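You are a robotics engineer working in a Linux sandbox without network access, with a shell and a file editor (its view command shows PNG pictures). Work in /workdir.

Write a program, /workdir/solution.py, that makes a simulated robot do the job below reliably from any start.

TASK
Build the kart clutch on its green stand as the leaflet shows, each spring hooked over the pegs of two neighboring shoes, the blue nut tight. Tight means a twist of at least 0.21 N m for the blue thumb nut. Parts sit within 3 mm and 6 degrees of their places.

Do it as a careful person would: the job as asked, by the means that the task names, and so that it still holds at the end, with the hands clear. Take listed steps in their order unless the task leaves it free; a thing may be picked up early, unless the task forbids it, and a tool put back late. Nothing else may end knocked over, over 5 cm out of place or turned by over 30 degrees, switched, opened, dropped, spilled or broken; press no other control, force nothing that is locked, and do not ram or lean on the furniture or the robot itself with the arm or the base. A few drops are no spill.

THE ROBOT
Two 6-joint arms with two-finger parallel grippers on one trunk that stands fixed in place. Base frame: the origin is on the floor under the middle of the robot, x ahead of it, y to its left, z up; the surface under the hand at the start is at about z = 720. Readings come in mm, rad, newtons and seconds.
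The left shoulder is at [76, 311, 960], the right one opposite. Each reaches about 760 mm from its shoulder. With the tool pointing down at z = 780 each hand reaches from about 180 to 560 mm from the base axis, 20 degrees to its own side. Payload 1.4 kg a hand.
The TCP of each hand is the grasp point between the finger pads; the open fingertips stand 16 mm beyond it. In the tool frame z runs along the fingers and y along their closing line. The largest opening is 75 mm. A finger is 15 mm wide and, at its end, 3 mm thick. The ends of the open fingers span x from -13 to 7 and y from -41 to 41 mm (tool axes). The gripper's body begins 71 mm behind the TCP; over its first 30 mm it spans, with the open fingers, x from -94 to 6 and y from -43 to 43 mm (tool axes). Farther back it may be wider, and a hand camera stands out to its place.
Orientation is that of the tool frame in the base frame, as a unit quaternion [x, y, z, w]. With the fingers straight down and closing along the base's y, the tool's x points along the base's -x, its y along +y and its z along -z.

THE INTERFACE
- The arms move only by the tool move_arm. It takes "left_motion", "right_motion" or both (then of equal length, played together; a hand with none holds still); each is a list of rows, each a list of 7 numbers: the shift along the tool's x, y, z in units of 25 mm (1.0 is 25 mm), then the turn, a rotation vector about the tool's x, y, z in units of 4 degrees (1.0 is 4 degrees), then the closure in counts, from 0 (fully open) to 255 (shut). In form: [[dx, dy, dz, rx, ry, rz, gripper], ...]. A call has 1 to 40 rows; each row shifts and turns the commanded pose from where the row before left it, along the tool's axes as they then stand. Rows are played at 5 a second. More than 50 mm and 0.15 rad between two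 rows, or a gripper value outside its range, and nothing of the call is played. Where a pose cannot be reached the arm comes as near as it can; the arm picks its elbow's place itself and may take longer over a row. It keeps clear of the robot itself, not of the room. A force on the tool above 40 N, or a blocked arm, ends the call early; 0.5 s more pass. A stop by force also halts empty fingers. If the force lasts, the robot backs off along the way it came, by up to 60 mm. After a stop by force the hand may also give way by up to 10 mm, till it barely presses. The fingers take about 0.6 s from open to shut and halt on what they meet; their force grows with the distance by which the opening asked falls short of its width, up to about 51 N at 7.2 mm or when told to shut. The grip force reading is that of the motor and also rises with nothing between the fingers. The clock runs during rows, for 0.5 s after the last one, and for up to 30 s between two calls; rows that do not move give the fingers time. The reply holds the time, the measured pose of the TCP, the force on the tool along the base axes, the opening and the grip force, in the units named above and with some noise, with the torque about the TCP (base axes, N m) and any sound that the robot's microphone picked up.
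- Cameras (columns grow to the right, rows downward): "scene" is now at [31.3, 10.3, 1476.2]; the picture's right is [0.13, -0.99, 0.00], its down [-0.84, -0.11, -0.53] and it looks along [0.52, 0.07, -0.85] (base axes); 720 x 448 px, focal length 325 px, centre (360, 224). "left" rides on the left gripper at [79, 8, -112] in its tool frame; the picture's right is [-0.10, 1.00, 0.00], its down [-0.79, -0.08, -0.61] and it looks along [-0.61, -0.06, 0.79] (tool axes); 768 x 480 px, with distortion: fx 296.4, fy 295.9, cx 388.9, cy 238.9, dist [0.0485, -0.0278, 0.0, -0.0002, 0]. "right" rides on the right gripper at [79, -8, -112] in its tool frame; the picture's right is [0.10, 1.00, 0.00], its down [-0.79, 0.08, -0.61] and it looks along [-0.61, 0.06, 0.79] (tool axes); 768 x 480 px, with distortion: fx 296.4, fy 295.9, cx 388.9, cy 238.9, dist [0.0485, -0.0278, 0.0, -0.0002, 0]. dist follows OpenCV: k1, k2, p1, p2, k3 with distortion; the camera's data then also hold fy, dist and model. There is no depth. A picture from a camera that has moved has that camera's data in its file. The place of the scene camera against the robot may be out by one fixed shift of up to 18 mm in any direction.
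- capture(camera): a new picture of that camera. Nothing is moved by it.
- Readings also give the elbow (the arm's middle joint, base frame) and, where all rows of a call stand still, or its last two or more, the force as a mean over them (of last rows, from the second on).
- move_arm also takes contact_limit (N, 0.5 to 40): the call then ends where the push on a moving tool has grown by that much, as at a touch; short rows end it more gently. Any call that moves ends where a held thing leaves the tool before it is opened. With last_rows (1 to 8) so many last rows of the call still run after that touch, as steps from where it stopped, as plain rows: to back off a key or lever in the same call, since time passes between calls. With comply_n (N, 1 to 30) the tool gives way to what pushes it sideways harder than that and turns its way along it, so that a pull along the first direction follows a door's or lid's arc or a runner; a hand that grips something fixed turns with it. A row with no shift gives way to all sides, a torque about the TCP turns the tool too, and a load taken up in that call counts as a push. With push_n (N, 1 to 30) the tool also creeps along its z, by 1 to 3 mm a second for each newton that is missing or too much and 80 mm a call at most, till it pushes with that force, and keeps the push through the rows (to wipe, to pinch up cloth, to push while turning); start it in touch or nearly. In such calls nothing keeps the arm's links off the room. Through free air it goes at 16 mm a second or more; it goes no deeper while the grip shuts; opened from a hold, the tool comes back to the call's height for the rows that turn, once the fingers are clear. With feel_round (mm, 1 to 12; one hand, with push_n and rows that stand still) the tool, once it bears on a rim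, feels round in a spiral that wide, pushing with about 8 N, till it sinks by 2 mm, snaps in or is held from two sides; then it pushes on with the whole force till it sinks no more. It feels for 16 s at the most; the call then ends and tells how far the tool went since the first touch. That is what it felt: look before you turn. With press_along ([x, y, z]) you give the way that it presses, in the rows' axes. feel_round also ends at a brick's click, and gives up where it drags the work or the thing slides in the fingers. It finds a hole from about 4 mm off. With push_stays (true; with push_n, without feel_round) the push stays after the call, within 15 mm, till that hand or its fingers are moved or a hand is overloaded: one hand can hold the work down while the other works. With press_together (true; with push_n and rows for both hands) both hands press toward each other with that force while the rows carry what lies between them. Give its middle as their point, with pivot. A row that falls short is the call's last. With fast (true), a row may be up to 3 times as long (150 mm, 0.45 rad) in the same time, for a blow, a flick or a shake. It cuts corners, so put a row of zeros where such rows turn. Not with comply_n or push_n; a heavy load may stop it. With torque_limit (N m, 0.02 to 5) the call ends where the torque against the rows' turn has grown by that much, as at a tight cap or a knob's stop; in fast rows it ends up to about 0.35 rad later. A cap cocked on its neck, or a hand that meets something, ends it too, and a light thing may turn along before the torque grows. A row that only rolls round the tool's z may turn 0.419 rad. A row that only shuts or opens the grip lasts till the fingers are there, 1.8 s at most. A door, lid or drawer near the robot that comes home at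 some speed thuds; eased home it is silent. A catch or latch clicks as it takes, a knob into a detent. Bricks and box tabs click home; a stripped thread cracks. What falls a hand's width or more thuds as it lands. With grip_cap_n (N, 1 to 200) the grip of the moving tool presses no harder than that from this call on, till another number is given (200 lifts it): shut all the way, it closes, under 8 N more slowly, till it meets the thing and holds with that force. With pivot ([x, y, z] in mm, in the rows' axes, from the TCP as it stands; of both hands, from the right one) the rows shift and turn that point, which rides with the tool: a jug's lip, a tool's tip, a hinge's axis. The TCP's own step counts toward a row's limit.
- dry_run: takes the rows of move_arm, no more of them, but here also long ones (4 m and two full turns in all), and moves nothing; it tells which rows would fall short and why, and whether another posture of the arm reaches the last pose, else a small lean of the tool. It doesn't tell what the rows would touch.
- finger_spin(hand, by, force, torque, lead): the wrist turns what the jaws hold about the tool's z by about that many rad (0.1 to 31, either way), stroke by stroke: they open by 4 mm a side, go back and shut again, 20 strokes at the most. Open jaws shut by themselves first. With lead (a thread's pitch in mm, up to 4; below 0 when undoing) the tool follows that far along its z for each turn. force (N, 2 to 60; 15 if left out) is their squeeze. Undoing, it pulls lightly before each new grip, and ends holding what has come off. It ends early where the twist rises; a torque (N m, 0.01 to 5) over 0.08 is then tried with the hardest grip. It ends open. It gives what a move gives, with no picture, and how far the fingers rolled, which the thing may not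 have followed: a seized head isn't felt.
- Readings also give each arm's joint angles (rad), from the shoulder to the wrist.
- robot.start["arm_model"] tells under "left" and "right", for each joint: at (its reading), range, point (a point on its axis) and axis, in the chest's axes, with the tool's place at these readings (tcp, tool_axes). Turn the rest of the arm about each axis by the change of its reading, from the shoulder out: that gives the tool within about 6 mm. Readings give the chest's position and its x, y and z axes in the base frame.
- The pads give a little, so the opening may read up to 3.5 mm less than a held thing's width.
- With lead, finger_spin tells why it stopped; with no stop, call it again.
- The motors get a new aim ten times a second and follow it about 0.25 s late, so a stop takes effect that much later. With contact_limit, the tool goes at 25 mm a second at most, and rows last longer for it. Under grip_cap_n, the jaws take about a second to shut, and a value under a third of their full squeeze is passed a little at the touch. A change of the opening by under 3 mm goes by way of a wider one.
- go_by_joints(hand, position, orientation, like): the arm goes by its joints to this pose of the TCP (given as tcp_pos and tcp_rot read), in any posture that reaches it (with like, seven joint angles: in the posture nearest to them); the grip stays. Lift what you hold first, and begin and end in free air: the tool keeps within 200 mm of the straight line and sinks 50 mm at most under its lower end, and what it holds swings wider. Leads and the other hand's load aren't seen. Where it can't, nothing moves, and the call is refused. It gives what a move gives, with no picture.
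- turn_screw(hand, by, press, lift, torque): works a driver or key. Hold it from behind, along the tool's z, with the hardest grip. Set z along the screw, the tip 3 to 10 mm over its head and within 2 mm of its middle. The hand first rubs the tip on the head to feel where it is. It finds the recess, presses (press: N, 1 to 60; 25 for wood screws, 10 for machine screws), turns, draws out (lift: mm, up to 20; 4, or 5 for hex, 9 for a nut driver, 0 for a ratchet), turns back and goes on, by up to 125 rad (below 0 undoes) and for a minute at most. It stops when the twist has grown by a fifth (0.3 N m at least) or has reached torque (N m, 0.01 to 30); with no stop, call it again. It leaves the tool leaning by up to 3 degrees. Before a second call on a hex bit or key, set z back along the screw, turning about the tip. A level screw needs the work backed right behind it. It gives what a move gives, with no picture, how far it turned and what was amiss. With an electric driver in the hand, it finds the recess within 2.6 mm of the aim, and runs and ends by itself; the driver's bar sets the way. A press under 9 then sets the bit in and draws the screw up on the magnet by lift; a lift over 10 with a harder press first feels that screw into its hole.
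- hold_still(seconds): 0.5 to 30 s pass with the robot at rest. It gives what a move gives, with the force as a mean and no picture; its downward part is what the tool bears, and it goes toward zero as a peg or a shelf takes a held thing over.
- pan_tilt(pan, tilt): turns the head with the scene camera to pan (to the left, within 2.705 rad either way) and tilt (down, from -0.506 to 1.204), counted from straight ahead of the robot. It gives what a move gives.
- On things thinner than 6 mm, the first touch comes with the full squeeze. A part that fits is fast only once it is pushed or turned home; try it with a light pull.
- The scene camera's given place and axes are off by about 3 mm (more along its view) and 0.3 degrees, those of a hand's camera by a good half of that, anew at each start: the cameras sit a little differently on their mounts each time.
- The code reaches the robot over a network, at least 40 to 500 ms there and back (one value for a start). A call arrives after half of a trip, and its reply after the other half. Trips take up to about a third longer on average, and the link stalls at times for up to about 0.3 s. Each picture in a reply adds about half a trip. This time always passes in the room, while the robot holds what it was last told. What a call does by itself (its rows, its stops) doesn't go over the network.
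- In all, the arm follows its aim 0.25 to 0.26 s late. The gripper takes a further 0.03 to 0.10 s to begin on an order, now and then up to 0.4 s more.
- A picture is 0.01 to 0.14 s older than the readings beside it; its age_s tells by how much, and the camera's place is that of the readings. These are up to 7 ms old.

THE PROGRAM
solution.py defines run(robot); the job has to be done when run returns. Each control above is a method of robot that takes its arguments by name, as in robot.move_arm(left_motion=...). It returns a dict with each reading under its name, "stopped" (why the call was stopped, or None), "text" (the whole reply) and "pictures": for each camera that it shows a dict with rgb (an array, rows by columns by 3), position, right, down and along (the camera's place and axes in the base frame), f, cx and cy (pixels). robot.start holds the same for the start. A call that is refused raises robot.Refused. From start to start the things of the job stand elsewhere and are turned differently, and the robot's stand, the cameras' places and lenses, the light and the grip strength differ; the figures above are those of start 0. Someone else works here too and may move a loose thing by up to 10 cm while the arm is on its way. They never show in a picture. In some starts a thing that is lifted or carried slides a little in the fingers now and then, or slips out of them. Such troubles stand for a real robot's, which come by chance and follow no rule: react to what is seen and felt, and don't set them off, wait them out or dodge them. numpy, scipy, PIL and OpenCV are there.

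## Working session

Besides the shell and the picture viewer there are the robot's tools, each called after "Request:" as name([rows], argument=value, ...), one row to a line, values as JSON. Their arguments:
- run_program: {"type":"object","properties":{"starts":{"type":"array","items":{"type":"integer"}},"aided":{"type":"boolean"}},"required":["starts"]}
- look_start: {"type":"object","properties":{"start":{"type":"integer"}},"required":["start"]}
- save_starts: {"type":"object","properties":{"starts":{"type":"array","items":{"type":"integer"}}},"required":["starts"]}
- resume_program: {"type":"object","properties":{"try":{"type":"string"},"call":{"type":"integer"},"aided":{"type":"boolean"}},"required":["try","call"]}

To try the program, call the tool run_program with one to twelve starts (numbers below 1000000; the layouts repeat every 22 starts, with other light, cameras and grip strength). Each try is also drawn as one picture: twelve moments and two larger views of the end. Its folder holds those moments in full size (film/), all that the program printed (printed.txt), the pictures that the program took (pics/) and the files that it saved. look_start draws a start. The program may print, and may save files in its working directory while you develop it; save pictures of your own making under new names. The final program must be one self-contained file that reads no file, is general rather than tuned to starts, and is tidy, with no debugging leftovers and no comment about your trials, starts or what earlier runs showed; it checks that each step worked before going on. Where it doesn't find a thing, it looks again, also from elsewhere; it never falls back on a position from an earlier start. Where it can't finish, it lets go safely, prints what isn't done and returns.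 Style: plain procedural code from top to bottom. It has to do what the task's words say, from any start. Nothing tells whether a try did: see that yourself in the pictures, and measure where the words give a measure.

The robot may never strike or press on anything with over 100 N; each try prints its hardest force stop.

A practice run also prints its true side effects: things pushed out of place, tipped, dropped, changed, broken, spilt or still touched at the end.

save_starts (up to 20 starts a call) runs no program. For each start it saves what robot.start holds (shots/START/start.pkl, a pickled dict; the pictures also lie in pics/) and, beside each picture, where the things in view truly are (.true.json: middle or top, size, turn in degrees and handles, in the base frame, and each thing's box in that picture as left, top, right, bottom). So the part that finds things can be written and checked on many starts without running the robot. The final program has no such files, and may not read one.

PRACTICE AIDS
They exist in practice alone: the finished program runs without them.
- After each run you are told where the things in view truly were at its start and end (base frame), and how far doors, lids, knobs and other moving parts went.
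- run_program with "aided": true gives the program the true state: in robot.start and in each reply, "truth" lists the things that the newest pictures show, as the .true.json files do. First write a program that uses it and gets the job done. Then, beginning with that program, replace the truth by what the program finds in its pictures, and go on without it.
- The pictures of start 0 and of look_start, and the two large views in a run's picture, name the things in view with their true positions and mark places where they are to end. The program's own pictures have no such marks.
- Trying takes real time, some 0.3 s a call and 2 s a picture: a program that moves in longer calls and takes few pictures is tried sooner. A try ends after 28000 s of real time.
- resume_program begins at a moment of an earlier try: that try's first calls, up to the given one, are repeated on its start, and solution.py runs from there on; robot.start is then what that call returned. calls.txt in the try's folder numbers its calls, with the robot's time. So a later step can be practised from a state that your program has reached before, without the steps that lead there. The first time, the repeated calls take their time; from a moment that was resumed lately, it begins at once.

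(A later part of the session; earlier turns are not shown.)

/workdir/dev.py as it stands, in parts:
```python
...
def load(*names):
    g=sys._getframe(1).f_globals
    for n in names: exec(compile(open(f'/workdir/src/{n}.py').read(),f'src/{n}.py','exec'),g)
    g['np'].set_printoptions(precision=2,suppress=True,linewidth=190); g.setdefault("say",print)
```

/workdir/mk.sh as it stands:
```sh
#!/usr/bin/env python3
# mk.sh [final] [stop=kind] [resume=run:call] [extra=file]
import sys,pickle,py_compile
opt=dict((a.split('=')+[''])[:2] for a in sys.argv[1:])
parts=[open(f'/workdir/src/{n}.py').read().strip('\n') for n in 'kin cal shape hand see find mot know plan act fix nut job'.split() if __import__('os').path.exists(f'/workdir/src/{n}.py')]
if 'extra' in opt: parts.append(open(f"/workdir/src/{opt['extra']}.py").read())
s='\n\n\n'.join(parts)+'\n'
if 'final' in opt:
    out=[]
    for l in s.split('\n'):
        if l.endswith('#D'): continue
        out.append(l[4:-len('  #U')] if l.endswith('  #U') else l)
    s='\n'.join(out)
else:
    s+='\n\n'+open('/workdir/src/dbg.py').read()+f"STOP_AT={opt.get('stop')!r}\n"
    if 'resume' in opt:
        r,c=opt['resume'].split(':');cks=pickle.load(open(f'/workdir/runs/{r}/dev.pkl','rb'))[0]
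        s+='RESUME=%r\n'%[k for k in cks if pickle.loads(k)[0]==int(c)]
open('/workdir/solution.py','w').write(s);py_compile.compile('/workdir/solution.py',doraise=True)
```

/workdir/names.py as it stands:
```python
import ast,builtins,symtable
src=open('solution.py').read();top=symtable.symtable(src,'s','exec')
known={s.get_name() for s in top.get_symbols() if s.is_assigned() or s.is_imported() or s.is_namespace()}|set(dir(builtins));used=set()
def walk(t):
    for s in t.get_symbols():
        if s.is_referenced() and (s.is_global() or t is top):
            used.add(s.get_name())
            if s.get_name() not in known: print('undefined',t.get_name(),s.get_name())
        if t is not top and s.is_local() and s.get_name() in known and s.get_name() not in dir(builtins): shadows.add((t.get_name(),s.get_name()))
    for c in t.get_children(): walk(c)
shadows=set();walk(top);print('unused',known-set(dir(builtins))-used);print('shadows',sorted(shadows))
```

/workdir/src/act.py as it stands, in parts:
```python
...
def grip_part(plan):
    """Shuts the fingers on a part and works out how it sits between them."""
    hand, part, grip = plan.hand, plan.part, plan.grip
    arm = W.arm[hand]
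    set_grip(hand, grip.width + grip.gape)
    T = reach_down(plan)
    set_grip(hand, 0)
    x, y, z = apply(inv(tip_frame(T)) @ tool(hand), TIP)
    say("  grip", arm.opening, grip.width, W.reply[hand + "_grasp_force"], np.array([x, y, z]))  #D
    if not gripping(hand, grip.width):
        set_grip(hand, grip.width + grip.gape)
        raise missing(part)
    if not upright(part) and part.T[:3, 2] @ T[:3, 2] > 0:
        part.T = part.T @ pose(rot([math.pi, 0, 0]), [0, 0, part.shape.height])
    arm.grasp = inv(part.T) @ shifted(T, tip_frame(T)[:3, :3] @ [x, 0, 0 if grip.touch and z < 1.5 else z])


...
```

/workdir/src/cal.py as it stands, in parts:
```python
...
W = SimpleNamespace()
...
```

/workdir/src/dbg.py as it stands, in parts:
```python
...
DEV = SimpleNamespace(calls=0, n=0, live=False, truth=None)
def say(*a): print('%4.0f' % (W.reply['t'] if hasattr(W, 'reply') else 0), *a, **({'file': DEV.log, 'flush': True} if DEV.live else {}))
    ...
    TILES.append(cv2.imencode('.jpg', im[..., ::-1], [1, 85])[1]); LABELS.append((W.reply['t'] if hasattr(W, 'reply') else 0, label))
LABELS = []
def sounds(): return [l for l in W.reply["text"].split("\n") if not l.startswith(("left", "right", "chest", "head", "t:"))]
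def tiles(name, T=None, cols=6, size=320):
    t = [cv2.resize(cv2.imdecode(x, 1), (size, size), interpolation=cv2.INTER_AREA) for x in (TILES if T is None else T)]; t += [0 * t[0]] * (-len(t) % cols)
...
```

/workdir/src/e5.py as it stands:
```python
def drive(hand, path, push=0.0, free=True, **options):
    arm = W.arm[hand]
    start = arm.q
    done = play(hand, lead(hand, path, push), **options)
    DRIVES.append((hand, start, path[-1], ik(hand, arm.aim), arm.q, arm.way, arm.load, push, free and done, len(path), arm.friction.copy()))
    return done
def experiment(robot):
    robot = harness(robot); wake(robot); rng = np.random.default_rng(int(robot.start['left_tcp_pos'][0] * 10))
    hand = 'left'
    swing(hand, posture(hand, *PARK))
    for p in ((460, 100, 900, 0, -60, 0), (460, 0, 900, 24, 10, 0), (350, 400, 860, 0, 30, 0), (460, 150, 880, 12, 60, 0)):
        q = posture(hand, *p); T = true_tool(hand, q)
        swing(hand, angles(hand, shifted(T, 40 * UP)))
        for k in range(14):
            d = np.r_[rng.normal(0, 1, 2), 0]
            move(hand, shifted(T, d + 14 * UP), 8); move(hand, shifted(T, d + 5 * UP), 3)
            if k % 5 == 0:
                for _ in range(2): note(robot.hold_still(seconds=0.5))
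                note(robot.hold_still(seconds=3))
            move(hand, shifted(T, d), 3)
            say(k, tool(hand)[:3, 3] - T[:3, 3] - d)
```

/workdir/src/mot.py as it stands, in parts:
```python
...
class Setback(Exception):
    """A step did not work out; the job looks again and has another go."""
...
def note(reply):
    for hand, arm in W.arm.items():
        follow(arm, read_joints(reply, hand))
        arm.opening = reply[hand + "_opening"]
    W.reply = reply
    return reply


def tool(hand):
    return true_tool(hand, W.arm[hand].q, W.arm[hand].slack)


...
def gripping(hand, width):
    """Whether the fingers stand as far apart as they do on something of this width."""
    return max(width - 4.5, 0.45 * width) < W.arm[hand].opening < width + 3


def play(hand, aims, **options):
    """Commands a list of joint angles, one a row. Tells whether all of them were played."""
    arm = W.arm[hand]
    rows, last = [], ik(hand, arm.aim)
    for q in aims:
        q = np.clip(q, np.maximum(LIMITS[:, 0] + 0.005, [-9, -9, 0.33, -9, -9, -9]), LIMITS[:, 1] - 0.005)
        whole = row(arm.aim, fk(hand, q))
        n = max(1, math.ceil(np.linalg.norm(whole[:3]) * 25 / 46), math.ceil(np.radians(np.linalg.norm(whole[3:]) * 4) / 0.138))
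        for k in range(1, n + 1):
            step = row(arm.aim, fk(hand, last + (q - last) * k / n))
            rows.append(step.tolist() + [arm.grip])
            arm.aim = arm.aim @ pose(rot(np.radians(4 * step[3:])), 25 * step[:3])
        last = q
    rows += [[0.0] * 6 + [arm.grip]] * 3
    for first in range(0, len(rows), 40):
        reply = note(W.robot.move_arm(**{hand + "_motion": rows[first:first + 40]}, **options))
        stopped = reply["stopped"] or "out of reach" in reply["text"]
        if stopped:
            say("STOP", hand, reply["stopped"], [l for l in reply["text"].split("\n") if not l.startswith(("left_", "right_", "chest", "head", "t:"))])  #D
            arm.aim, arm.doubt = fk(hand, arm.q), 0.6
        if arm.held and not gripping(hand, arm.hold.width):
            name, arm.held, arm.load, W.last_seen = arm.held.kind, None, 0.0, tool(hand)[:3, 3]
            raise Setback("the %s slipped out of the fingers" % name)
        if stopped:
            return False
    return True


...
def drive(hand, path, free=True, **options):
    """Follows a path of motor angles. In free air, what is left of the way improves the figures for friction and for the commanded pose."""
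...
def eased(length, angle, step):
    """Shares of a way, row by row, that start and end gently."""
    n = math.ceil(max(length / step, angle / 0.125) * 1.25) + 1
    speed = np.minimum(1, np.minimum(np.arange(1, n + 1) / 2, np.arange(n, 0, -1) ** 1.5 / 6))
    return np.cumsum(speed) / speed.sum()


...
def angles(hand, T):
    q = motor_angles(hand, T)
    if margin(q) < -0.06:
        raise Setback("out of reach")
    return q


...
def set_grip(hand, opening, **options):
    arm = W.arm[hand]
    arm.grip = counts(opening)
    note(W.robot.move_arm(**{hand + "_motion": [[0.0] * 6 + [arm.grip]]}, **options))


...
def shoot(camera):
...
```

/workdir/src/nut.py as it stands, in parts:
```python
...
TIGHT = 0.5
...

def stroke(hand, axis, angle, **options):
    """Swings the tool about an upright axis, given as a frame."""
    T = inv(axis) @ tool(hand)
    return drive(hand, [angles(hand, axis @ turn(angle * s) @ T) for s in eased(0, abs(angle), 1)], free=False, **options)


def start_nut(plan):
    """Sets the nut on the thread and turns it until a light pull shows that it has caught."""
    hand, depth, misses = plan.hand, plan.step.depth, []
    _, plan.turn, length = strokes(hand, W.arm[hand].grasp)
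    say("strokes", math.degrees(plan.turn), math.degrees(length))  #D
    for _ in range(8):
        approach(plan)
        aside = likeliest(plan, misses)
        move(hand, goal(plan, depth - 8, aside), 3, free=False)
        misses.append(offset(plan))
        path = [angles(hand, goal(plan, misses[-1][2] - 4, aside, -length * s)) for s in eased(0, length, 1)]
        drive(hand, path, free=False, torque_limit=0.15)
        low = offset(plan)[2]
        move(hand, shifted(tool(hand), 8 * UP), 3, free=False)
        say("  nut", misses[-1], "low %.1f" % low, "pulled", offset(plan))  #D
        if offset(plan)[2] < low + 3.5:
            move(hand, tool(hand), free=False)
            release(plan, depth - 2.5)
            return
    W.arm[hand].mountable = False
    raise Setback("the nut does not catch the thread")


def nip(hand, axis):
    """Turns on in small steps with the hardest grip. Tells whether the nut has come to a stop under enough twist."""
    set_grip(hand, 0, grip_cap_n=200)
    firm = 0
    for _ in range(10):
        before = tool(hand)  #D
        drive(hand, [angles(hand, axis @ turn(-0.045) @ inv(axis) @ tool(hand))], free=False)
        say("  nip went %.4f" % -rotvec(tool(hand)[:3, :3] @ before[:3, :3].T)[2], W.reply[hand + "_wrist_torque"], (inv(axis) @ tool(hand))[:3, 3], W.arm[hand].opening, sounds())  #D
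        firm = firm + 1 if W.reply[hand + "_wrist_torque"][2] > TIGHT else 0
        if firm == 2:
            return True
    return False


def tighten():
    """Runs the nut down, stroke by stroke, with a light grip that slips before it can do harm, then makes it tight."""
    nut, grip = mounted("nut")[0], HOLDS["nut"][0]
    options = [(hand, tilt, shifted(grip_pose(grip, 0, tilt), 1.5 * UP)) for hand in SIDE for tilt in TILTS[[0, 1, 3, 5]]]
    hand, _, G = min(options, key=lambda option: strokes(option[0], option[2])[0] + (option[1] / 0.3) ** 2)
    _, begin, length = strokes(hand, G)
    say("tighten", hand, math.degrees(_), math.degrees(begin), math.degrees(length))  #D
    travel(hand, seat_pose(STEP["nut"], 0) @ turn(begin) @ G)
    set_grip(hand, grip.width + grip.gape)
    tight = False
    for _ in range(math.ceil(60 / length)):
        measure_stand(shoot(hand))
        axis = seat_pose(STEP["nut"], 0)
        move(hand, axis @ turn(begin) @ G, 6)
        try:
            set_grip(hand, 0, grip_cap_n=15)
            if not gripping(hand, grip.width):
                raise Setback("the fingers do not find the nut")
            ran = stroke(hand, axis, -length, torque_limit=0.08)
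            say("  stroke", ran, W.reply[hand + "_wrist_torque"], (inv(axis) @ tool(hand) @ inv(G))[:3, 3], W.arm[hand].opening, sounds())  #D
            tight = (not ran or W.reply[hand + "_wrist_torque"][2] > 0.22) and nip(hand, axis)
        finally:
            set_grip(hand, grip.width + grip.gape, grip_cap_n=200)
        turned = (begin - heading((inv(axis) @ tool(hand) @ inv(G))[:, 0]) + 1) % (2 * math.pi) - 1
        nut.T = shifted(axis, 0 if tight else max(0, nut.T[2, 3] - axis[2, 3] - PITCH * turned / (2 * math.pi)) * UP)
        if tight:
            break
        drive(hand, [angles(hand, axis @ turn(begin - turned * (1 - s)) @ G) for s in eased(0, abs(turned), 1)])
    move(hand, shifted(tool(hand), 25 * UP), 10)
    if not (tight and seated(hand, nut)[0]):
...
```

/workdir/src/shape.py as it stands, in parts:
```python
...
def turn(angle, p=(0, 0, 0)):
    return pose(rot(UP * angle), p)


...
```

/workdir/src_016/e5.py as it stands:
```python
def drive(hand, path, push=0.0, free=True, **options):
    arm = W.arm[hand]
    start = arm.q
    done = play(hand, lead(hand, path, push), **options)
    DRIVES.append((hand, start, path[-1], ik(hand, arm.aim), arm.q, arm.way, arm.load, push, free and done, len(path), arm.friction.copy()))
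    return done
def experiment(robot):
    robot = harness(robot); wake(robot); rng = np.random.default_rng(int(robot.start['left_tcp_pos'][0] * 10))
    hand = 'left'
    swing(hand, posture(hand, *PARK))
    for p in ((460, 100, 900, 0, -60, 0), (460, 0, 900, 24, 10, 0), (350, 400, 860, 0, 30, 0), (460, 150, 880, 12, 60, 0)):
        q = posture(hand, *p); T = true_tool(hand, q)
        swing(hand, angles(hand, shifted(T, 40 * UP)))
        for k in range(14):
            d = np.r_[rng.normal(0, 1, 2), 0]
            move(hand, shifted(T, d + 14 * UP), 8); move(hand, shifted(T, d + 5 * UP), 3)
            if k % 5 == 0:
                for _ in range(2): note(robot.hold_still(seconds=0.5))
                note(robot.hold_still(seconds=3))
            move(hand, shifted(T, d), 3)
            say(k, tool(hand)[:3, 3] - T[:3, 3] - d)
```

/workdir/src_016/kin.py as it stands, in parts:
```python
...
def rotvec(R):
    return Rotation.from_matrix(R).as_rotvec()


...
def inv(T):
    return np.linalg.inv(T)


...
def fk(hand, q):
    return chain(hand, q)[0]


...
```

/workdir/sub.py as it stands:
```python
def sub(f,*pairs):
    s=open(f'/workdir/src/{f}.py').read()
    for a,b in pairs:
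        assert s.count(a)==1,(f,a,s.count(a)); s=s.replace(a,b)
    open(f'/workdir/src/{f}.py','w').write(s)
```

```bash
cd /workdir && cat > /tmp/ed.py <<'EOF'
from sub import sub
sub('mot',('''            arm.aim, arm.doubt = fk(hand, arm.q), 0.6
''','''            for side, each in W.arm.items():
                each.aim, each.doubt = fk(side, each.q), 0.6
'''))
sub('nut',('''drive(hand, path, free=False, torque_limit=0.15)''','''drive(hand, path, free=False)'''))
s=open('src/nut.py').read()
a=s.index('def nip('); b=s.index('def tighten(')
s=s[:a]+'''def nip(hand, axis):
    """Turns on in small steps, for as long as the nut holds back. Tells whether it has stood enough twist."""
    start = tool(hand)
    for ahead in np.arange(0.035, 0.25, 0.012):
        drive(hand, [angles(hand, axis @ turn(-ahead) @ inv(axis) @ start)], free=False)
        twist, went = W.reply[hand + "_wrist_torque"][2], -rotvec(tool(hand)[:3, :3] @ start[:3, :3].T)[2]
        say("  nip %.3f went %.3f twist %.2f" % (ahead, went, twist), W.arm[hand].opening, W.reply[hand + "_grasp_force"], true_of("nut"))  #D
        if twist > TIGHT and note(W.robot.hold_still(seconds=0.5))[hand + "_wrist_torque"][2] > TIGHT - 0.05:
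            return True
        if went > 0.02 and twist < 0.25:
            break
    return False


'''+s[b:]
open('src/nut.py','w').write(s)
sub('nut',('''            set_grip(hand, 0, grip_cap_n=15)
            if not gripping(hand, grip.width):
                raise Setback("the fingers do not find the nut")
            ran = stroke(hand, axis, -length, torque_limit=0.08)
            say("  stroke", ran, W.reply[hand + "_wrist_torque"], (inv(axis) @ tool(hand) @ inv(G))[:3, 3], W.arm[hand].opening, sounds())  #D
            tight = (not ran or W.reply[hand + "_wrist_torque"][2] > 0.22) and nip(hand, axis)
''','''            set_grip(hand, 0)
            if not gripping(hand, grip.width):
                raise Setback("the fingers do not find the nut")
            tight = nip(hand, axis)
            if tight and "after_tight" in globals(): after_tight(hand, axis)  #D
            if not tight:
                set_grip(hand, 0, grip_cap_n=15)
                stroke(hand, axis, -length)
                say("  stroke", W.reply[hand + "_wrist_torque"], (inv(axis) @ tool(hand) @ inv(G))[:3, 3], W.arm[hand].opening, W.reply[hand + "_grasp_force"])  #D
'''),('''def stroke(hand, axis, angle, **options):''','''def stroke(hand, axis, angle):'''),('''eased(0, abs(angle), 1)], free=False, **options)''','''eased(0, abs(angle), 1)], free=False)'''))
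sub('dbg',('LABELS = []\n','''LABELS = []
def true_of(word): return [(x["centre"], x["yaw"]) for x in (DEV.truth or []) if word in x["name"]]
'''))
EOF
python3 /tmp/ed.py || PYTHONPATH=. python3 /tmp/ed.py
cat > src/e8.py <<'EOF'
def after_tight(hand, axis):
    say("TIGHT")
    start = tool(hand)
    for ahead in np.r_[np.arange(.04, .16, .015), .2, .25, .3]:
        drive(hand, [angles(hand, axis @ turn(-ahead) @ inv(axis) @ start)], free=False)
        tw = W.reply[hand + "_wrist_torque"][2]
        shoot(hand)
        say("  strip %.3f went %.3f twist %.2f" % (ahead, -rotvec(tool(hand)[:3, :3] @ start[:3, :3].T)[2], tw), W.arm[hand].opening, true_of("nut"), DEV.heard)
EOF
./mk.sh extra=e8 && python3 names.py | head -2; sed -n 38,100p src/nut.py; python3 -c "
import json,glob
print(json.load(open(glob.glob('shots/1/pics/*scene.true.json')[0]))[:3])"
```

```text
undefined restore RESUME
unused {'glob', 'STOP_AT', 'ConvexHull', 'unsnap', 'restore', 'sounds', 'os', 'width', 'tiles', 'floor'}
    W.arm[hand].mountable = False
    raise Setback("the nut does not catch the thread")


def nip(hand, axis):
    """Turns on in small steps, for as long as the nut holds back. Tells whether it has stood enough twist."""
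    start = tool(hand)
    for ahead in np.arange(0.035, 0.25, 0.012):
        drive(hand, [angles(hand, axis @ turn(-ahead) @ inv(axis) @ start)], free=False)
        twist, went = W.reply[hand + "_wrist_torque"][2], -rotvec(tool(hand)[:3, :3] @ start[:3, :3].T)[2]
        say("  nip %.3f went %.3f twist %.2f" % (ahead, went, twist), W.arm[hand].opening, W.reply[hand + "_grasp_force"], true_of("nut"))  #D
        if twist > TIGHT and note(W.robot.hold_still(seconds=0.5))[hand + "_wrist_torque"][2] > TIGHT - 0.05:
            return True
        if went > 0.02 and twist < 0.25:
            break
    return False


def tighten():
    """Runs the nut down, stroke by stroke, with a light grip that slips before it can do harm, then makes it tight."""
    nut, grip = mounted("nut")[0], HOLDS["nut"][0]
    options = [(hand, tilt, shifted(grip_pose(grip, 0, tilt), 1.5 * UP)) for hand in SIDE for tilt in TILTS[[0, 1, 3, 5]]]
    hand, _, G = min(options, key=lambda option: strokes(option[0], option[2])[0] + (option[1] / 0.3) ** 2)
    _, begin, length = strokes(hand, G)
    say("tighten", hand, math.degrees(_), math.degrees(begin), math.degrees(length))  #D
    travel(hand, seat_pose(STEP["nut"], 0) @ turn(begin) @ G)
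    set_grip(hand, grip.width + grip.gape)
    tight = False
    for _ in range(math.ceil(60 / length)):
        measure_stand(shoot(hand))
        axis = seat_pose(STEP["nut"], 0)
        move(hand, axis @ turn(begin) @ G, 6)
        try:
            set_grip(hand, 0)
            if not gripping(hand, grip.width):
                raise Setback("the fingers do not find the nut")
            tight = nip(hand, axis)
            if tight and "after_tight" in globals(): after_tight(hand, axis)  #D
            if not tight:
                set_grip(hand, 0, grip_cap_n=15)
                stroke(hand, axis, -length)
                say("  stroke", W.reply[hand + "_wrist_torque"], (inv(axis) @ tool(hand) @ inv(G))[:3, 3], W.arm[hand].opening, W.reply[hand + "_grasp_force"])  #D
        finally:
            set_grip(hand, grip.width + grip.gape, grip_cap_n=200)
        turned = (begin - heading((inv(axis) @ tool(hand) @ inv(G))[:, 0]) + 1) % (2 * math.pi) - 1
        nut.T = shifted(axis, 0 if tight else max(0, nut.T[2, 3] - axis[2, 3] - PITCH * turned / (2 * math.pi)) * UP)
        if tight:
            break
        drive(hand, [angles(hand, axis @ turn(begin - turned * (1 - s)) @ G) for s in eased(0, abs(turned), 1)])
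    move(hand, shifted(tool(hand), 25 * UP), 10)
    if not (tight and seated(hand, nut)[0]):
        raise Setback("the nut is not tight on its seat")
    return TrueTraceback (most recent call last):
  File "<string>", line 3, in <module>
    print(json.load(open(glob.glob('shots/1/pics/*scene.true.json')[0]))[:3])
          ~~~~~~~~~~~~~~~~~~~~~~~~~~~~~~~~~~~~~~~~~~~~~~~~~~~~~~~~~~~~~~^^^^
KeyError: slice(None, 3, None)
```

```bash
cd /workdir && python3 -c "
import json,glob
d=json.load(open(glob.glob('shots/1/pics/*scene.true.json')[0]));print(str(d)[:600])"; grep -n "truth" src/e6.py src/e5.py src/e4.py | head -5; python3 -c "
import pickle,glob
for f in glob.glob('runs/017*')[:1]: print(f, glob.glob(f+'/*'))"
```

```text
{'time_s': 0.0, 'things': [{'name': 'black spacer', 'centre': [481.0, 612.0, 724.0], 'size': [30.0, 30.0, 8.0], 'yaw': 101.0, 'tilt': 0, 'foot_top_z': [720.0, 728.0], 'box': [208, 137, 220, 147]}, {'name': 'drive plate', 'centre': [563.0, 324.0, 729.0], 'size': [96.0, 96.0, 18.0], 'yaw': 25.0, 'tilt': 0, 'foot_top_z': [720.0, 738.0], 'box': [310, 155, 332, 163]}, {'name': 'clutch shoe', 'centre': [518.0, -308.0, 732.0], 'size': [32.0, 64.0, 24.0], 'yaw': 53.0, 'tilt': 0, 'foot_top_z': [720.0, 744.0], 'box': [551, 220, 575, 240]}, {'name': 'brass weight', 'centre': [361.0, 86.0, 732.0], 'size':
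src/e6.py:11:    t = [x for x in (DEV.truth or []) if "nut" in x["name"]]
src/e6.py:45:            say("  seen %.2f" % agree, (m @ p.T)[:3, 3] - seat_pose(plan.step, 0)[:3, 3], np.degrees(rotvec(m[:3, :3])), [(x["centre"], x["yaw"], x["tilt"]) for x in (DEV.truth or []) if "nut" in x["name"]]); show(shot, [thing("nut", m @ p.T)], (), "nut seen")
runs/017_start7 ['runs/017_start7/dev.pkl', 'runs/017_start7/log.txt', 'runs/017_start7/film', 'runs/017_start7/calls.txt', 'runs/017_start7/solution.py', 'runs/017_start7/snaps.pkl', 'runs/017_start7/printed.txt', 'runs/017_start7/calls.pkl', 'runs/017_start7/pics', 'runs/017_start7/film.png']
```

Request:
run_program(starts=[23,24,25,26,27,28,29,33,36,39], aided=true)

```text
start 23: the program ran to its end; ended at 2758 s after 1116 calls; force stops 1, the hardest at 40 N; side effects: none; picture: runs/018_start23/film.png
truly, at the start (base frame, mm): black spacer middle [482.0, 612.0, 724.0], turned 101.0 degrees; drive plate middle [563.0, 323.0, 729.0], turned 25.0 degrees; clutch shoe middle [518.0, -308.0, 732.0], turned 53.0 degrees; brass weight middle [361.0, 86.0, 732.0], turned 114.0 degrees; red spring middle [435.0, -167.0, 735.0], turned -97.0 degrees; clutch shoe middle [320.0, -154.0, 732.0], turned 0.0 degrees; brass weight middle [390.0, -186.0, 725.0], turned 82.0 degrees; red spring middle [484.0, -173.0, 735.0], turned -97.0 degrees; clutch shoe middle [414.0, 1.0, 732.0], turned -7.0 degrees; brass weight middle [601.0, -232.0, 736.0], turned -168.0 degrees; red spring middle [534.0, -179.0, 735.0], turned -97.0 degrees; clutch shoe middle [521.0, -1.0, 732.0], turned -84.0 degrees; brass weight middle [695.0, -249.0, 732.0], turned -94.0 degrees; red spring middle [583.0, -186.0, 735.0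], turned -97.0 degrees; bronze bush middle [282.0, 535.0, 740.0], turned -161.0 degrees; gold grease guard middle [498.0, 461.0, 725.0], turned 81.0 degrees
truly, at the end (base frame, mm): bronze bush middle [460.0, 150.0, 795.0], turned 115.0 degrees; gold grease guard middle [460.0, 150.0, 793.0], turned 48.0 degrees; clutch drum middle [460.0, 149.0, 789.0], turned 134.0 degrees; thrust washer middle [356.0, 38.0, 721.0], turned -81.0 degrees; blue thumb nut middle [460.0, 150.0, 826.0], turned 23.0 degrees
The clutch is built and the nut is tight.

start 24: the program ran to its end; ended at 2347 s after 1039 calls; force stops 0; side effects: none; picture: runs/018_start24/film.png
truly, at the start (base frame, mm): black spacer middle [353.0, 403.0, 724.0], turned 67.0 degrees; drive plate middle [322.0, 27.0, 729.0], turned 35.0 degrees; clutch shoe middle [550.0, -88.0, 732.0], turned -153.0 degrees; brass weight middle [563.0, -283.0, 736.0], turned -44.0 degrees; red spring middle [408.0, -232.0, 735.0], turned -89.0 degrees; clutch shoe middle [441.0, -101.0, 732.0], turned -15.0 degrees; red spring middle [458.0, -232.0, 735.0], turned -89.0 degrees; clutch shoe middle [435.0, -6.0, 732.0], turned 160.0 degrees; brass weight middle [634.0, -371.0, 732.0], turned -180.0 degrees; red spring middle [508.0, -231.0, 735.0], turned -89.0 degrees; clutch shoe middle [311.0, -139.0, 732.0], turned 170.0 degrees; brass weight middle [623.0, -278.0, 732.0], turned 138.0 degrees; red spring middle [558.0, -231.0, 735.0], turned -89.0 degrees; bronze bush middle [453.0, 478.0, 740.0], turned -125.0 degrees; gold grease guard middle [389.0, 266.0, 725.0], turned 138.0 degrees; clutch drum middle [609.0, 55.0, 745.0], turned 28.0 degrees
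truly, at the end (base frame, mm): gold grease guard middle [460.0, 99.0, 793.0], turned 100.0 degrees; clutch drum middle [460.0, 100.0, 789.0], turned 35.0 degrees; thrust washer middle [461.0, 100.0, 816.0], turned -95.0 degrees; blue thumb nut middle [460.0, 100.0, 825.0], turned 116.0 degrees
The clutch is built and the nut is tight.

start 25: the program ran to its end; ended at 2020 s after 853 calls; force stops 0; side effects: none; picture: runs/018_start25/film.png
truly, at the start (base frame, mm): black spacer middle [611.0, 70.0, 724.0], turned -165.0 degrees; drive plate middle [314.0, 142.0, 729.0], turned 76.0 degrees; clutch shoe middle [645.0, -327.0, 732.0], turned -7.0 degrees; brass weight middle [591.0, -392.0, 732.0], turned -136.0 degrees; red spring middle [362.0, -288.0, 735.0], turned -91.0 degrees; clutch shoe middle [617.0, -153.0, 732.0], turned 160.0 degrees; brass weight middle [567.0, -98.0, 732.0], turned 19.0 degrees; red spring middle [412.0, -288.0, 735.0], turned -91.0 degrees; clutch shoe middle [510.0, 191.0, 732.0], turned -9.0 degrees; brass weight middle [501.0, -404.0, 732.0], turned 50.0 degrees; red spring middle [462.0, -289.0, 735.0], turned -91.0 degrees; clutch shoe middle [353.0, -155.0, 732.0], turned -51.0 degrees; brass weight middle [446.0, -131.0, 732.0], turned -17.0 degrees; red spring middle [512.0, -290.0, 735.0], turned -91.0 degrees; bronze bush middle [376.0, 351.0, 740.0], turned 49.0 degrees; gold grease guard middle [469.0, 475.0, 725.0], turned -69.0 degrees
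truly, at the end (base frame, mm): gold grease guard middle [460.0, 49.0, 793.0], turned -122.0 degrees; clutch drum middle [460.0, 50.0, 789.0], turned -144.0 degrees; thrust washer middle [460.0, 50.0, 816.0], turned -96.0 degrees; blue thumb nut middle [460.0, 50.0, 825.0], turned 143.0 degrees; parts board middle [437.0, -289.0, 727.0], turned -91.0 degrees
The clutch is built and the nut is tight.

start 26: the program ran to its end; ended at 2020 s after 909 calls; force stops 0; side effects: none; picture: runs/018_start26/film.png
truly, at the start (base frame, mm): black spacer middle [573.0, 43.0, 724.0], turned 1.0 degrees; drive plate middle [375.0, 152.0, 729.0], turned -64.0 degrees; clutch shoe middle [580.0, -25.0, 732.0], turned -88.0 degrees; brass weight middle [368.0, -237.0, 732.0], turned -79.0 degrees; red spring middle [462.0, -350.0, 735.0], turned -120.0 degrees; clutch shoe middle [324.0, 8.0, 732.0], turned -42.0 degrees; brass weight middle [658.0, -220.0, 732.0], turned 114.0 degrees; red spring middle [505.0, -375.0, 735.0], turned -120.0 degrees; clutch shoe middle [296.0, -120.0, 732.0], turned -56.0 degrees; brass weight middle [366.0, -294.0, 732.0], turned 54.0 degrees; red spring middle [548.0, -400.0, 735.0], turned -120.0 degrees; clutch shoe middle [650.0, -132.0, 732.0], turned -81.0 degrees; brass weight middle [389.0, -116.0, 732.0], turned 3.0 degrees; red spring middle [592.0, -425.0, 735.0], turned -120.0 degrees; bronze bush middle [399.0, 282.0, 740.0], turned -67.0 degrees; gold grease guard middle [510.0, 358.0, 725.0], turned -49.0 degrees
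truly, at the end (base frame, mm): gold grease guard middle [460.0, -1.0, 793.0], turned -89.0 degrees; clutch drum middle [460.0, -1.0, 789.0], turned -11.0 degrees; thrust washer middle [460.0, 0.0, 816.0], turned -109.0 degrees; blue thumb nut middle [460.0, 0.0, 825.0], turned -66.0 degrees; parts board middle [527.0, -388.0, 727.0], turned -120.0 degrees
The clutch is built and the nut is tight.

start 27: the program ran to its end; ended at 2221 s after 1035 calls; force stops 0; side effects: none; picture: runs/018_start27/film.png
truly, at the start (base frame, mm): black spacer middle [424.0, 318.0, 724.0], turned -102.0 degrees; drive plate middle [295.0, 137.0, 729.0], turned -157.0 degrees; clutch shoe middle [442.0, -108.0, 732.0], turned 66.0 degrees; brass weight middle [616.0, -152.0, 732.0], turned -26.0 degrees; red spring middle [415.0, -295.0, 735.0], turned -90.0 degrees; clutch shoe middle [435.0, -446.0, 732.0], turned 164.0 degrees; brass weight middle [706.0, -368.0, 732.0], turned -20.0 degrees; red spring middle [465.0, -295.0, 735.0], turned -90.0 degrees; clutch shoe middle [580.0, -98.0, 732.0], turned 109.0 degrees; brass weight middle [619.0, -21.0, 732.0], turned 38.0 degrees; red spring middle [515.0, -295.0, 735.0], turned -90.0 degrees; clutch shoe middle [246.0, -241.0, 732.0], turned -148.0 degrees; brass weight middle [376.0, -119.0, 732.0], turned 139.0 degrees; red spring middle [565.0, -295.0, 735.0], turned -90.0 degrees; bronze bush middle [545.0, 1.0, 740.0], turned 87.0 degrees; gold grease guard middle [267.0, 340.0, 725.0], turned -109.0 degrees
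truly, at the end (base frame, mm): gold grease guard middle [460.0, 50.0, 793.0], turned 154.0 degrees; clutch drum middle [461.0, 50.0, 789.0], turned -145.0 degrees; thrust washer middle [460.0, 50.0, 816.0], turned -115.0 degrees; blue thumb nut middle [460.0, 50.0, 825.0], turned -35.0 degrees
The clutch is built and the nut is tight.

start 28: the program ran to its end; ended at 3218 s after 1300 calls; force stops 0; side effects: none; picture: runs/018_start28/film.png
truly, at the start (base frame, mm): black spacer middle [552.0, 54.0, 724.0], turned 164.0 degrees; drive plate middle [244.0, 328.0, 729.0], turned 105.0 degrees; clutch shoe middle [308.0, -73.0, 732.0], turned 51.0 degrees; brass weight middle [538.0, -251.0, 736.0], turned 89.0 degrees; red spring middle [388.0, -246.0, 735.0], turned -70.0 degrees; clutch shoe middle [326.0, 183.0, 732.0], turned -66.0 degrees; brass weight middle [457.0, -77.0, 732.0], turned -111.0 degrees; red spring middle [435.0, -229.0, 735.0], turned -70.0 degrees; clutch shoe middle [405.0, 27.0, 732.0], turned 110.0 degrees; red spring middle [482.0, -213.0, 735.0], turned -70.0 degrees; clutch shoe middle [608.0, -31.0, 732.0], turned 42.0 degrees; brass weight middle [513.0, -65.0, 732.0], turned -25.0 degrees; red spring middle [529.0, -196.0, 735.0], turned -70.0 degrees; bronze bush middle [310.0, 552.0, 740.0], turned 61.0 degrees; gold grease guard middle [540.0, 475.0, 725.0], turned 112.0 degrees; clutch drum middle [472.0, 290.0, 745.0], turned 52.0 degrees
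truly, at the end (base frame, mm): brass weight middle [509.0, 54.0, 725.0], turned 21.0 degrees; gold grease guard middle [460.0, 149.0, 793.0], turned 78.0 degrees; clutch drum middle [460.0, 149.0, 789.0], turned 26.0 degrees; thrust washer middle [461.0, 150.0, 816.0], turned -73.0 degrees; blue thumb nut middle [460.0, 150.0, 825.0], turned -58.0 degrees
The clutch is built and the nut is tight.

start 29: the program ran to its end; ended at 2278 s after 1007 calls; force stops 0; side effects: none; picture: runs/018_start29/film.png
truly, at the start (base frame, mm): black spacer middle [366.0, 376.0, 724.0], turned 78.0 degrees; drive plate middle [516.0, -73.0, 729.0], turned -6.0 degrees; clutch shoe middle [638.0, -199.0, 732.0], turned -68.0 degrees; brass weight middle [703.0, -37.0, 732.0], turned 66.0 degrees; red spring middle [406.0, -250.0, 735.0], turned -90.0 degrees; clutch shoe middle [358.0, -135.0, 732.0], turned -169.0 degrees; red spring middle [456.0, -251.0, 735.0], turned -90.0 degrees; clutch shoe middle [470.0, -407.0, 732.0], turned 54.0 degrees; brass weight middle [521.0, -159.0, 732.0], turned 39.0 degrees; red spring middle [506.0, -251.0, 735.0], turned -90.0 degrees; clutch shoe middle [551.0, 119.0, 732.0], turned -174.0 degrees; brass weight middle [440.0, -70.0, 732.0], turned -28.0 degrees; red spring middle [556.0, -251.0, 735.0], turned -90.0 degrees; bronze bush middle [352.0, 63.0, 740.0], turned -113.0 degrees; gold grease guard middle [437.0, 273.0, 725.0], turned -60.0 degrees; clutch drum middle [648.0, 84.0, 745.0], turned -12.0 degrees
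truly, at the end (base frame, mm): gold grease guard middle [460.0, 99.0, 793.0], turned -97.0 degrees; clutch drum middle [460.0, 99.0, 789.0], turned -23.0 degrees; thrust washer middle [460.0, 99.0, 816.0], turned -88.0 degrees; blue thumb nut middle [460.0, 100.0, 825.0], turned -39.0 degrees
The clutch is built and the nut is tight.

start 33: the program ran to its end; ended at 1760 s after 639 calls; force stops 0; side effects: none; picture: runs/018_start33/film.png
truly, at the start (base frame, mm): black spacer middle [658.0, 224.0, 724.0], turned -175.0 degrees; drive plate middle [290.0, 125.0, 729.0], turned -69.0 degrees; clutch shoe middle [409.0, 182.0, 732.0], turned 86.0 degrees; brass weight middle [693.0, -251.0, 732.0], turned 77.0 degrees; red spring middle [428.0, -255.0, 735.0], turned -74.0 degrees; clutch shoe middle [243.0, -215.0, 732.0], turned 85.0 degrees; brass weight middle [444.0, -49.0, 732.0], turned 141.0 degrees; red spring middle [476.0, -240.0, 735.0], turned -74.0 degrees; clutch shoe middle [596.0, -94.0, 732.0], turned 67.0 degrees; brass weight middle [698.0, -330.0, 732.0], turned 120.0 degrees; red spring middle [524.0, -226.0, 735.0], turned -74.0 degrees; clutch shoe middle [328.0, -32.0, 732.0], turned -50.0 degrees; brass weight middle [264.0, -33.0, 732.0], turned 147.0 degrees; red spring middle [572.0, -212.0, 735.0], turned -74.0 degrees; bronze bush middle [379.0, 276.0, 740.0], turned 135.0 degrees; gold grease guard middle [518.0, 323.0, 725.0], turned -86.0 degrees
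truly, at the end (base frame, mm): gold grease guard middle [461.0, 50.0, 793.0], turned -116.0 degrees; clutch drum middle [460.0, 50.0, 789.0], turned 13.0 degrees; thrust washer middle [460.0, 50.0, 816.0], turned -29.0 degrees; blue thumb nut middle [249.0, 339.0, 728.0], turned -120.0 degrees
Stopped, because the arm was stopped on its way. Not done: nut, tightening.

start 36: the program ran to its end; ended at 433 s after 166 calls; force stops 1, the hardest at 40 N; side effects: cl shoe2 is still touched; picture: runs/018_start36/film.png
truly, at the start (base frame, mm): black spacer middle [476.0, 109.0, 724.0], turned 142.0 degrees; drive plate middle [330.0, 251.0, 729.0], turned -66.0 degrees; clutch shoe middle [349.0, -195.0, 732.0], turned 153.0 degrees; brass weight middle [569.0, -286.0, 732.0], turned 112.0 degrees; red spring middle [325.0, -385.0, 735.0], turned -85.0 degrees; clutch shoe middle [542.0, -227.0, 732.0], turned 21.0 degrees; brass weight middle [628.0, -107.0, 732.0], turned 22.0 degrees; red spring middle [374.0, -381.0, 735.0], turned -85.0 degrees; clutch shoe middle [585.0, 72.0, 732.0], turned 43.0 degrees; brass weight middle [528.0, -156.0, 732.0], turned 18.0 degrees; red spring middle [424.0, -377.0, 735.0], turned -85.0 degrees; clutch shoe middle [761.0, -312.0, 732.0], turned -24.0 degrees; brass weight middle [405.0, -245.0, 732.0], turned -31.0 degrees; red spring middle [474.0, -372.0, 735.0], turned -85.0 degrees; bronze bush middle [329.0, 42.0, 740.0], turned 177.0 degrees; gold grease guard middle [585.0, 364.0, 725.0], turned 138.0 degrees
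truly, at the end (base frame, mm): drive plate middle [460.0, 0.0, 767.0], turned -92.0 degrees; clutch shoe middle [427.0, 1.0, 775.0], turned 180.0 degrees; brass weight middle [569.0, -286.0, 732.0], turned 112.0 degrees; red spring middle [325.0, -385.0, 735.0], turned -85.0 degrees; clutch shoe middle [494.0, -1.0, 775.0], turned -2.0 degrees; red spring middle [374.0, -381.0, 735.0], turned -85.0 degrees; clutch shoe middle [582.0, 73.0, 750.0], turned 43.0 degrees; red spring middle [424.0, -377.0, 735.0], turned -85.0 degrees; clutch shoe middle [761.0, -312.0, 732.0], turned -24.0 degrees; red spring middle [474.0, -372.0, 735.0], turned -85.0 degrees; bronze bush middle [329.0, 42.0, 740.0], turned 177.0 degrees; gold grease guard middle [585.0, 364.0, 725.0], turned 138.0 degrees; clutch drum middle [538.0, 202.0, 745.0], turned -3.0 degrees; thrust washer middle [403.0, -427.0, 733.0], turned -85.0 degrees; blue thumb nut middle [401.0, 409.0, 728.0], turned -35.0 degrees; leaflet middle [877.0, -10.0, 853.0], turned -84.0 degrees
Stopped, because out of reach. Not done: shoe, weight, spring, bush, guard, drum, washer, nut, tightening.
The left hand could not be taken clear: out of reach.

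start 39: the program ran to its end; ended at 1377 s after 591 calls; force stops 0; side effects: none; picture: runs/018_start39/film.png
truly, at the start (base frame, mm): black spacer middle [438.0, 403.0, 724.0], turned -156.0 degrees; drive plate middle [675.0, -13.0, 729.0], turned -7.0 degrees; clutch shoe middle [517.0, -180.0, 732.0], turned -19.0 degrees; red spring middle [479.0, -360.0, 735.0], turned -100.0 degrees; clutch shoe middle [673.0, -238.0, 732.0], turned 128.0 degrees; red spring middle [528.0, -369.0, 735.0], turned -100.0 degrees; clutch shoe middle [288.0, -219.0, 732.0], turned 153.0 degrees; brass weight middle [499.0, -276.0, 725.0], turned 169.0 degrees; red spring middle [577.0, -378.0, 735.0], turned -100.0 degrees; clutch shoe middle [506.0, -535.0, 732.0], turned 163.0 degrees; brass weight middle [628.0, -183.0, 732.0], turned 144.0 degrees; red spring middle [626.0, -387.0, 735.0], turned -100.0 degrees; bronze bush middle [550.0, 272.0, 740.0], turned 171.0 degrees; gold grease guard middle [630.0, 197.0, 725.0], turned -1.0 degrees; clutch drum middle [466.0, 78.0, 745.0], turned -35.0 degrees; thrust washer middle [544.0, -421.0, 733.0], turned -100.0 degrees
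truly, at the end (base frame, mm): drive plate middle [510.0, -50.0, 767.0], turned -90.0 degrees; clutch shoe middle [544.0, -50.0, 775.0], turned -2.0 degrees; red spring middle [483.0, -78.0, 783.0], turned 134.0 degrees; clutch shoe middle [510.0, -83.0, 775.0], turned -90.0 degrees; brass weight middle [483.0, -62.0, 775.0], turned -125.0 degrees; red spring middle [538.0, -78.0, 783.0], turned -134.0 degrees; clutch shoe middle [510.0, -17.0, 775.0], turned 89.0 degrees; brass weight middle [539.0, -37.0, 775.0], turned 5.0 degrees; red spring middle [577.0, -378.0, 735.0], turned -101.0 degrees; clutch shoe middle [477.0, -49.0, 775.0], turned -179.0 degrees; brass weight middle [497.0, -22.0, 775.0], turned 173.0 degrees; red spring middle [627.0, -387.0, 735.0], turned -100.0 degrees; bronze bush middle [550.0, 272.0, 740.0], turned 171.0 degrees; gold grease guard middle [630.0, 197.0, 725.0], turned -1.0 degrees; clutch drum middle [466.0, 78.0, 745.0], turned -35.0 degrees; thrust washer middle [543.0, -421.0, 733.0], turned -101.0 degrees
Stopped, because the spring is not where it was. Not done: spring, bush, guard, drum, washer, nut, tightening.
```

```bash
cd /workdir && python3 lg.py 018_start23,018_start28 | cut -c1-260
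```

```text
== 018_start23

141 spacer l29.6 t24 g(2.2,0.6,-0.4) h0.67(-0.0,-0.1,0.1) M0 p2 z0.9 S0.72(-3.2,1.3,2.1) S0.70(-0.1,-0.6,2.4)
209 plate l27.2 t12 g(-1.9,-0.2,-0.5) h0.58(-0.3,-0.1,0.1) M0 p1 z-0.3 S0.68(0.2,0.4,0.6)
247 shoe l30.4 t0 g(0.6,1.0,-0.3) h0.70(-0.0,-0.1,0.2) M0 p2 z-0.5 S0.71(-0.2,-0.3,-0.1)
295 shoe l30.4 t0 g(0.3,0.4,-0.3) h0.77(-0.1,-0.3,0.3) M3 p1 z0.1 S0.73(-0.5,-0.1,0.9)
341 shoe r30.4 t0 g(0.8,-2.8,-1.1) h0.74(0.3,-0.0,0.2) relay
385 shoe l30.4 t0 g(-1.1,-0.2,-0.1) h0.70(-0.1,-0.2,0.2) M2 p3 z-0.2 S0.77(-0.1,0.1,0.4)
450 shoe r30.4 t24 g(0.0,0.2,-0.9) h0.83(1.6,-0.1,0.3) relay
491 shoe l30.4 t12 g(-0.1,0.9,-0.1) h0.69(-0.1,-0.1,0.2) M1 H0.74(-1.0,0.1,1.5) p1 z-0.2 S0.73(-0.8,0.0,2.0)
541 weight l8.8 t12 g(0.1,1.2,0.8) h0.95(-0.2,0.2,-0.0) M1 p3 z5.0 S0.70(0.3,0.1,-0.2)
600 weight r8.8 t24 g(1.4,-1.1,1.6) h0.94(-3.7,0.0,-0.1) relay
644 weight l8.8 t0 g(-0.3,1.1,0.6) h0.00(0.0,0.0,0.0) M0 H0.35(-0.2,0.1,-4.6) H0.43(-0.2,-0.0,-3.3) p1 z5.0 S0.77(-0.4,0.3,-0.1)
696 weight r8.8 t36 g(1.4,-1.1,2.0) h0.94(-0.1,0.1,0.0) M3 p1 z2.3 S0.87(-0.1,-0.1,0.8)
748 weight r8.8 t51 g(4.8,5.2,1.2) h0.00(0.0,0.0,0.0) relay
794 weight l8.8 t0 g(0.7,-2.1,-1.0) h0.29(-1.9,0.4,-0.0) M2 H0.35(-0.2,-0.0,-5.0) H0.70(-0.6,-0.4,-5.7) H0.34(0.0,-0.1,0.3) H0.72(-0.4,-0.2,-5.0) p6 z4.4 S0.65(-0.4,-0.5,-0.8)
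897 spring r7.1 t0 g(-0.9,0.3,-1.0) h0.67(0.2,0.1,0.0) relay
938 spring l7.1 t0 g(-1.4,-0.3,-0.3) h0.79(-0.1,-0.2,0.1) M3 p2 z-1.3 S0.72(-0.7,0.0,1.2)
996 spring r7.1 t0 g(0.3,0.2,-1.4) h0.76(0.7,-0.2,-0.0) relay
1037 spring l7.1 t0 g(0.1,0.8,-0.4) h0.81(0.3,-0.2,0.1) M0 H0.74(-0.3,0.1,2.3) p1 z-1.1 S0.73(0.1,-0.8,0.7)
1091 spring r7.1 t0 g(0.8,-0.4,-1.2) h0.69(1.4,-0.2,0.1) relay
1134 spring l7.1 t0 g(0.4,1.2,-0.1) h0.78(0.5,-0.2,0.1) M2 H0.70(-0.4,0.0,2.6) p1 z-0.4 S0.74(0.3,0.3,0.4)
1187 spring r7.1 t24 g(0.1,1.5,-1.0) h0.59(0.1,-0.4,-0.0) relay
1232 spring l7.1 t12 g(0.1,1.0,0.0) h0.79(0.5,-0.2,0.1) M1 p3 z-0.6 S0.61(0.9,1.0,0.8)
1302 bush l24.7 t12 g(1.5,-0.9,0.9) h0.92(0.0,0.0,0.0) M0 p1 z-0.6 S0.65(-0.9,0.7,0.7)
1347 guard l32.6 t12 g(0.0,0.6,-0.3) h0.66(-0.1,-0.1,-0.1) M0 p2 z-0.1 S0.69(0.4,-0.1,0.1)
1400 drum l41 t36 g(-0.2,-1.9,16.5)
     1431 SETBACK the drum is not where it was
     1440 seek drum [618.71 113.09 720.07] True
1440 drum l41 t36 g(0.1,-0.0,-0.7) h0.53(-0.1,-0.1,0.7) M0 H0.57(-0.3,0.1,-3.7) H0.35(-0.4,0.0,1.7) H0.33(-0.9,-0.0,0.8) H0.34(-1.0,-0.0,0.6) H0.32(-0.8,-0.1,0.7) H0.34(-0.8,-0.0,0.5) p27 z-0.0 S0.55(-0.2,0.2,0.2)
1703 washer r29.4 t36 g(0.9,-1.4,1.4) h0.73(0.0,-0.3,0.0) M0 p2 z0.4 S0.31(0.2,-0.1,0.5) S0.44(0.1,-1.1,-1.0)
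1775 nut l31.8 t12 g(1.6,0.1,2.0) h0.82(-0.2,-0.1,-0.1) M0
     1808 strokes -225.0 119.99999999999999
     2004 SETBACK the nut does not catch the thread relay
2017 nut l31.8 t12 g(1.3,-0.2,1.0) h0.74(0.6,-0.2,-0.3) M0
     2032 strokes -225.0 119.99999999999999
     2232 SETBACK the nut does not catch the thread relay
2246 nut l31.8 t12 g(-0.0,-0.3,0.9) h0.72(-0.0,-0.2,-0.3) M0
     2262 strokes -225.0 119.99999999999999 S0.78(0.8,0.8,0.3)
== 018_start28

150 spacer l29.6 t24 g(-0.3,-0.2,-0.8) h0.71(0.6,0.0,0.1) M0 p1 z2.2 S0.75(-3.0,1.0,2.0) S0.79(-0.1,-0.4,1.8)
210 plate l27.2 t0 g(0.9,-1.4,-0.5) h0.66(0.6,-0.0,0.3) M0 p1 z-0.3 S0.70(0.2,0.6,0.2)
253 shoe l30.4 t0 g(-1.4,0.6,-0.8) h0.74(0.4,-0.2,0.3) M3 p8 z-0.5 S0.78(-0.2,-0.0,0.6)
351 shoe l30.4 t0 g(-0.2,1.3,-0.5) h0.74(-0.5,-0.2,0.1) M0 H0.76(-0.6,0.1,1.8) H0.78(-0.7,0.1,1.8) H0.73(-0.8,0.2,2.0) p4 z-0.5 S0.72(0.0,-0.0,0.1)
418 shoe l30.4 t0 g(-1.2,-0.0,-0.5) h0.76(0.2,-0.1,0.2) M2 p1 z-0.4 S0.83(-0.0,0.3,0.7)
459 shoe r30.4 t36 g(0.8,-0.5,-0.6) h0.76(1.1,0.1,-0.1) relay
503 shoe l30.4 t12 g(0.8,0.3,-0.6) h0.74(0.2,-0.1,0.3) M1 p1 z-0.3 S0.78(-0.5,0.0,1.3)
552 weight l8.8 t24 g(1.7,-0.9,1.4) h0.94(-0.9,0.1,-0.0) M3 p2 z3.7 S0.83(0.2,0.1,0.0)
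618 weight l8.8 t36 g(0.3,2.2,1.2) h0.91(0.2,-0.5,0.1) M1 p1 z3.8 S0.89(0.0,-0.0,-0.0)
662 weight r8.8 t12 g(-2.5,-1.5,-1.5) h0.85(-0.3,-0.1,-0.0) relay
707 weight l8.8 t0 g(0.3,0.8,-0.5) h0.00(0.0,0.0,0.0) M0 H0.54(-0.1,0.0,-6.4) H0.77(-0.3,0.7,-6.2) p1 z3.1 S0.52(-0.4,0.5,-0.6)
757 weight r8.8 t45 g(1.4,0.2,0.1) h0.88(1.0,-0.1,-0.0) M2 p1 z2.4 S0.69(0.2,-0.1,0.0)
831 spring r7.1 t0 g(0.6,-0.8,-1.6) h0.65(0.4,0.1,0.1) relay
878 spring l7.1 t0 g(0.4,0.1,-0.5) h0.80(0.2,-0.1,0.1) M3 H0.78(-0.4,0.0,2.7) p1 z-1.0 S0.76(-0.7,-0.6,0.4)
930 spring r7.1 t0 g(1.3,0.2,-1.4) h0.68(0.8,0.1,0.1) relay
976 spring l7.1 t0 g(0.2,1.4,-0.5) h0.78(0.2,-0.2,0.1) M0 H0.73(-0.4,0.1,2.5) H0.75(-0.3,0.1,2.3) H0.74(-0.3,0.2,2.6) H0.70(-0.0,0.0,2.1) H0.72(-0.2,0.2,2.4) p30
     1282 SETBACK the spring does not go on relay
1296 spring l7.1 t0 g(0.8,0.7,-0.8) h0.80(0.3,-0.2,0.1) M0 H0.74(-0.2,0.1,2.1) H0.72(-0.1,0.1,2.0) p30
     1589 SETBACK the spring does not go on relay
1604 spring l7.1 t0 g(0.4,-0.1,-0.8) h0.78(0.6,-0.2,0.1) M0 H0.68(-0.4,0.1,2.6) H0.71(-0.3,0.1,2.3) H0.72(-0.4,0.1,2.5) H0.72(0.0,0.1,1.9) p30
     1899 SETBACK the spring does not go on relay
1913 spring l7.1 t0 g(2.1,-0.1,-0.7) h0.80(0.3,-0.2,0.0) M0 p7 z-1.6 S0.75(0.3,-1.2,0.3)
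2006 spring r7.1 t0 g(0.8,-1.2,-1.6) h0.64(-0.0,-0.1,0.1) relay
2052 spring l7.1 t12 g(-0.8,1.5,-0.4) h0.78(0.5,-0.2,0.1) M1 p3 z-1.0 S0.65(0.6,1.0,0.3)
2124 spring r7.1 t0 g(-0.6,0.6,-1.7) h0.67(0.5,0.1,0.2) relay
2171 spring l7.1 t12 g(0.2,2.1,-0.2) h0.82(0.2,-0.3,0.1) M2 p2 z-0.7 S0.71(-0.1,-0.5,0.1)
2236 bush l24.7 t12 g(2.1,-0.6,1.2) h0.92(0.3,-0.2,0.1) M0 p1 z-0.4 S0.82(-1.3,0.6,0.8)
2287 guard l32.6 t12 g(-0.8,-1.1,-0.5) h0.70(-0.4,-0.1,0.2) M0 p2 z-0.2 S0.74(0.1,-0.1,-0.2)
2344 drum l41 t12 g(-0.2,-1.5,0.5) h0.65(0.1,-0.1,0.5) M0 p2 z-0.4 S0.64(-0.0,0.0,0.1)
2395 washer r29.4 t36 g(-2.5,-0.0,-0.6) h0.71(-1.1,0.2,0.1) M0 p2 z3.0 S0.77(-0.2,0.1,0.8)
2452 nut l31.8 t12 g(0.3,3.4,-0.8) h0.82(0.6,-0.2,-0.1) M0
     2481 strokes -270.0 119.99999999999999
     3094 STOP left stopped in row 16 (left hand): the held thing left the tool S0.85(0.3,0.5,-0.1)
```

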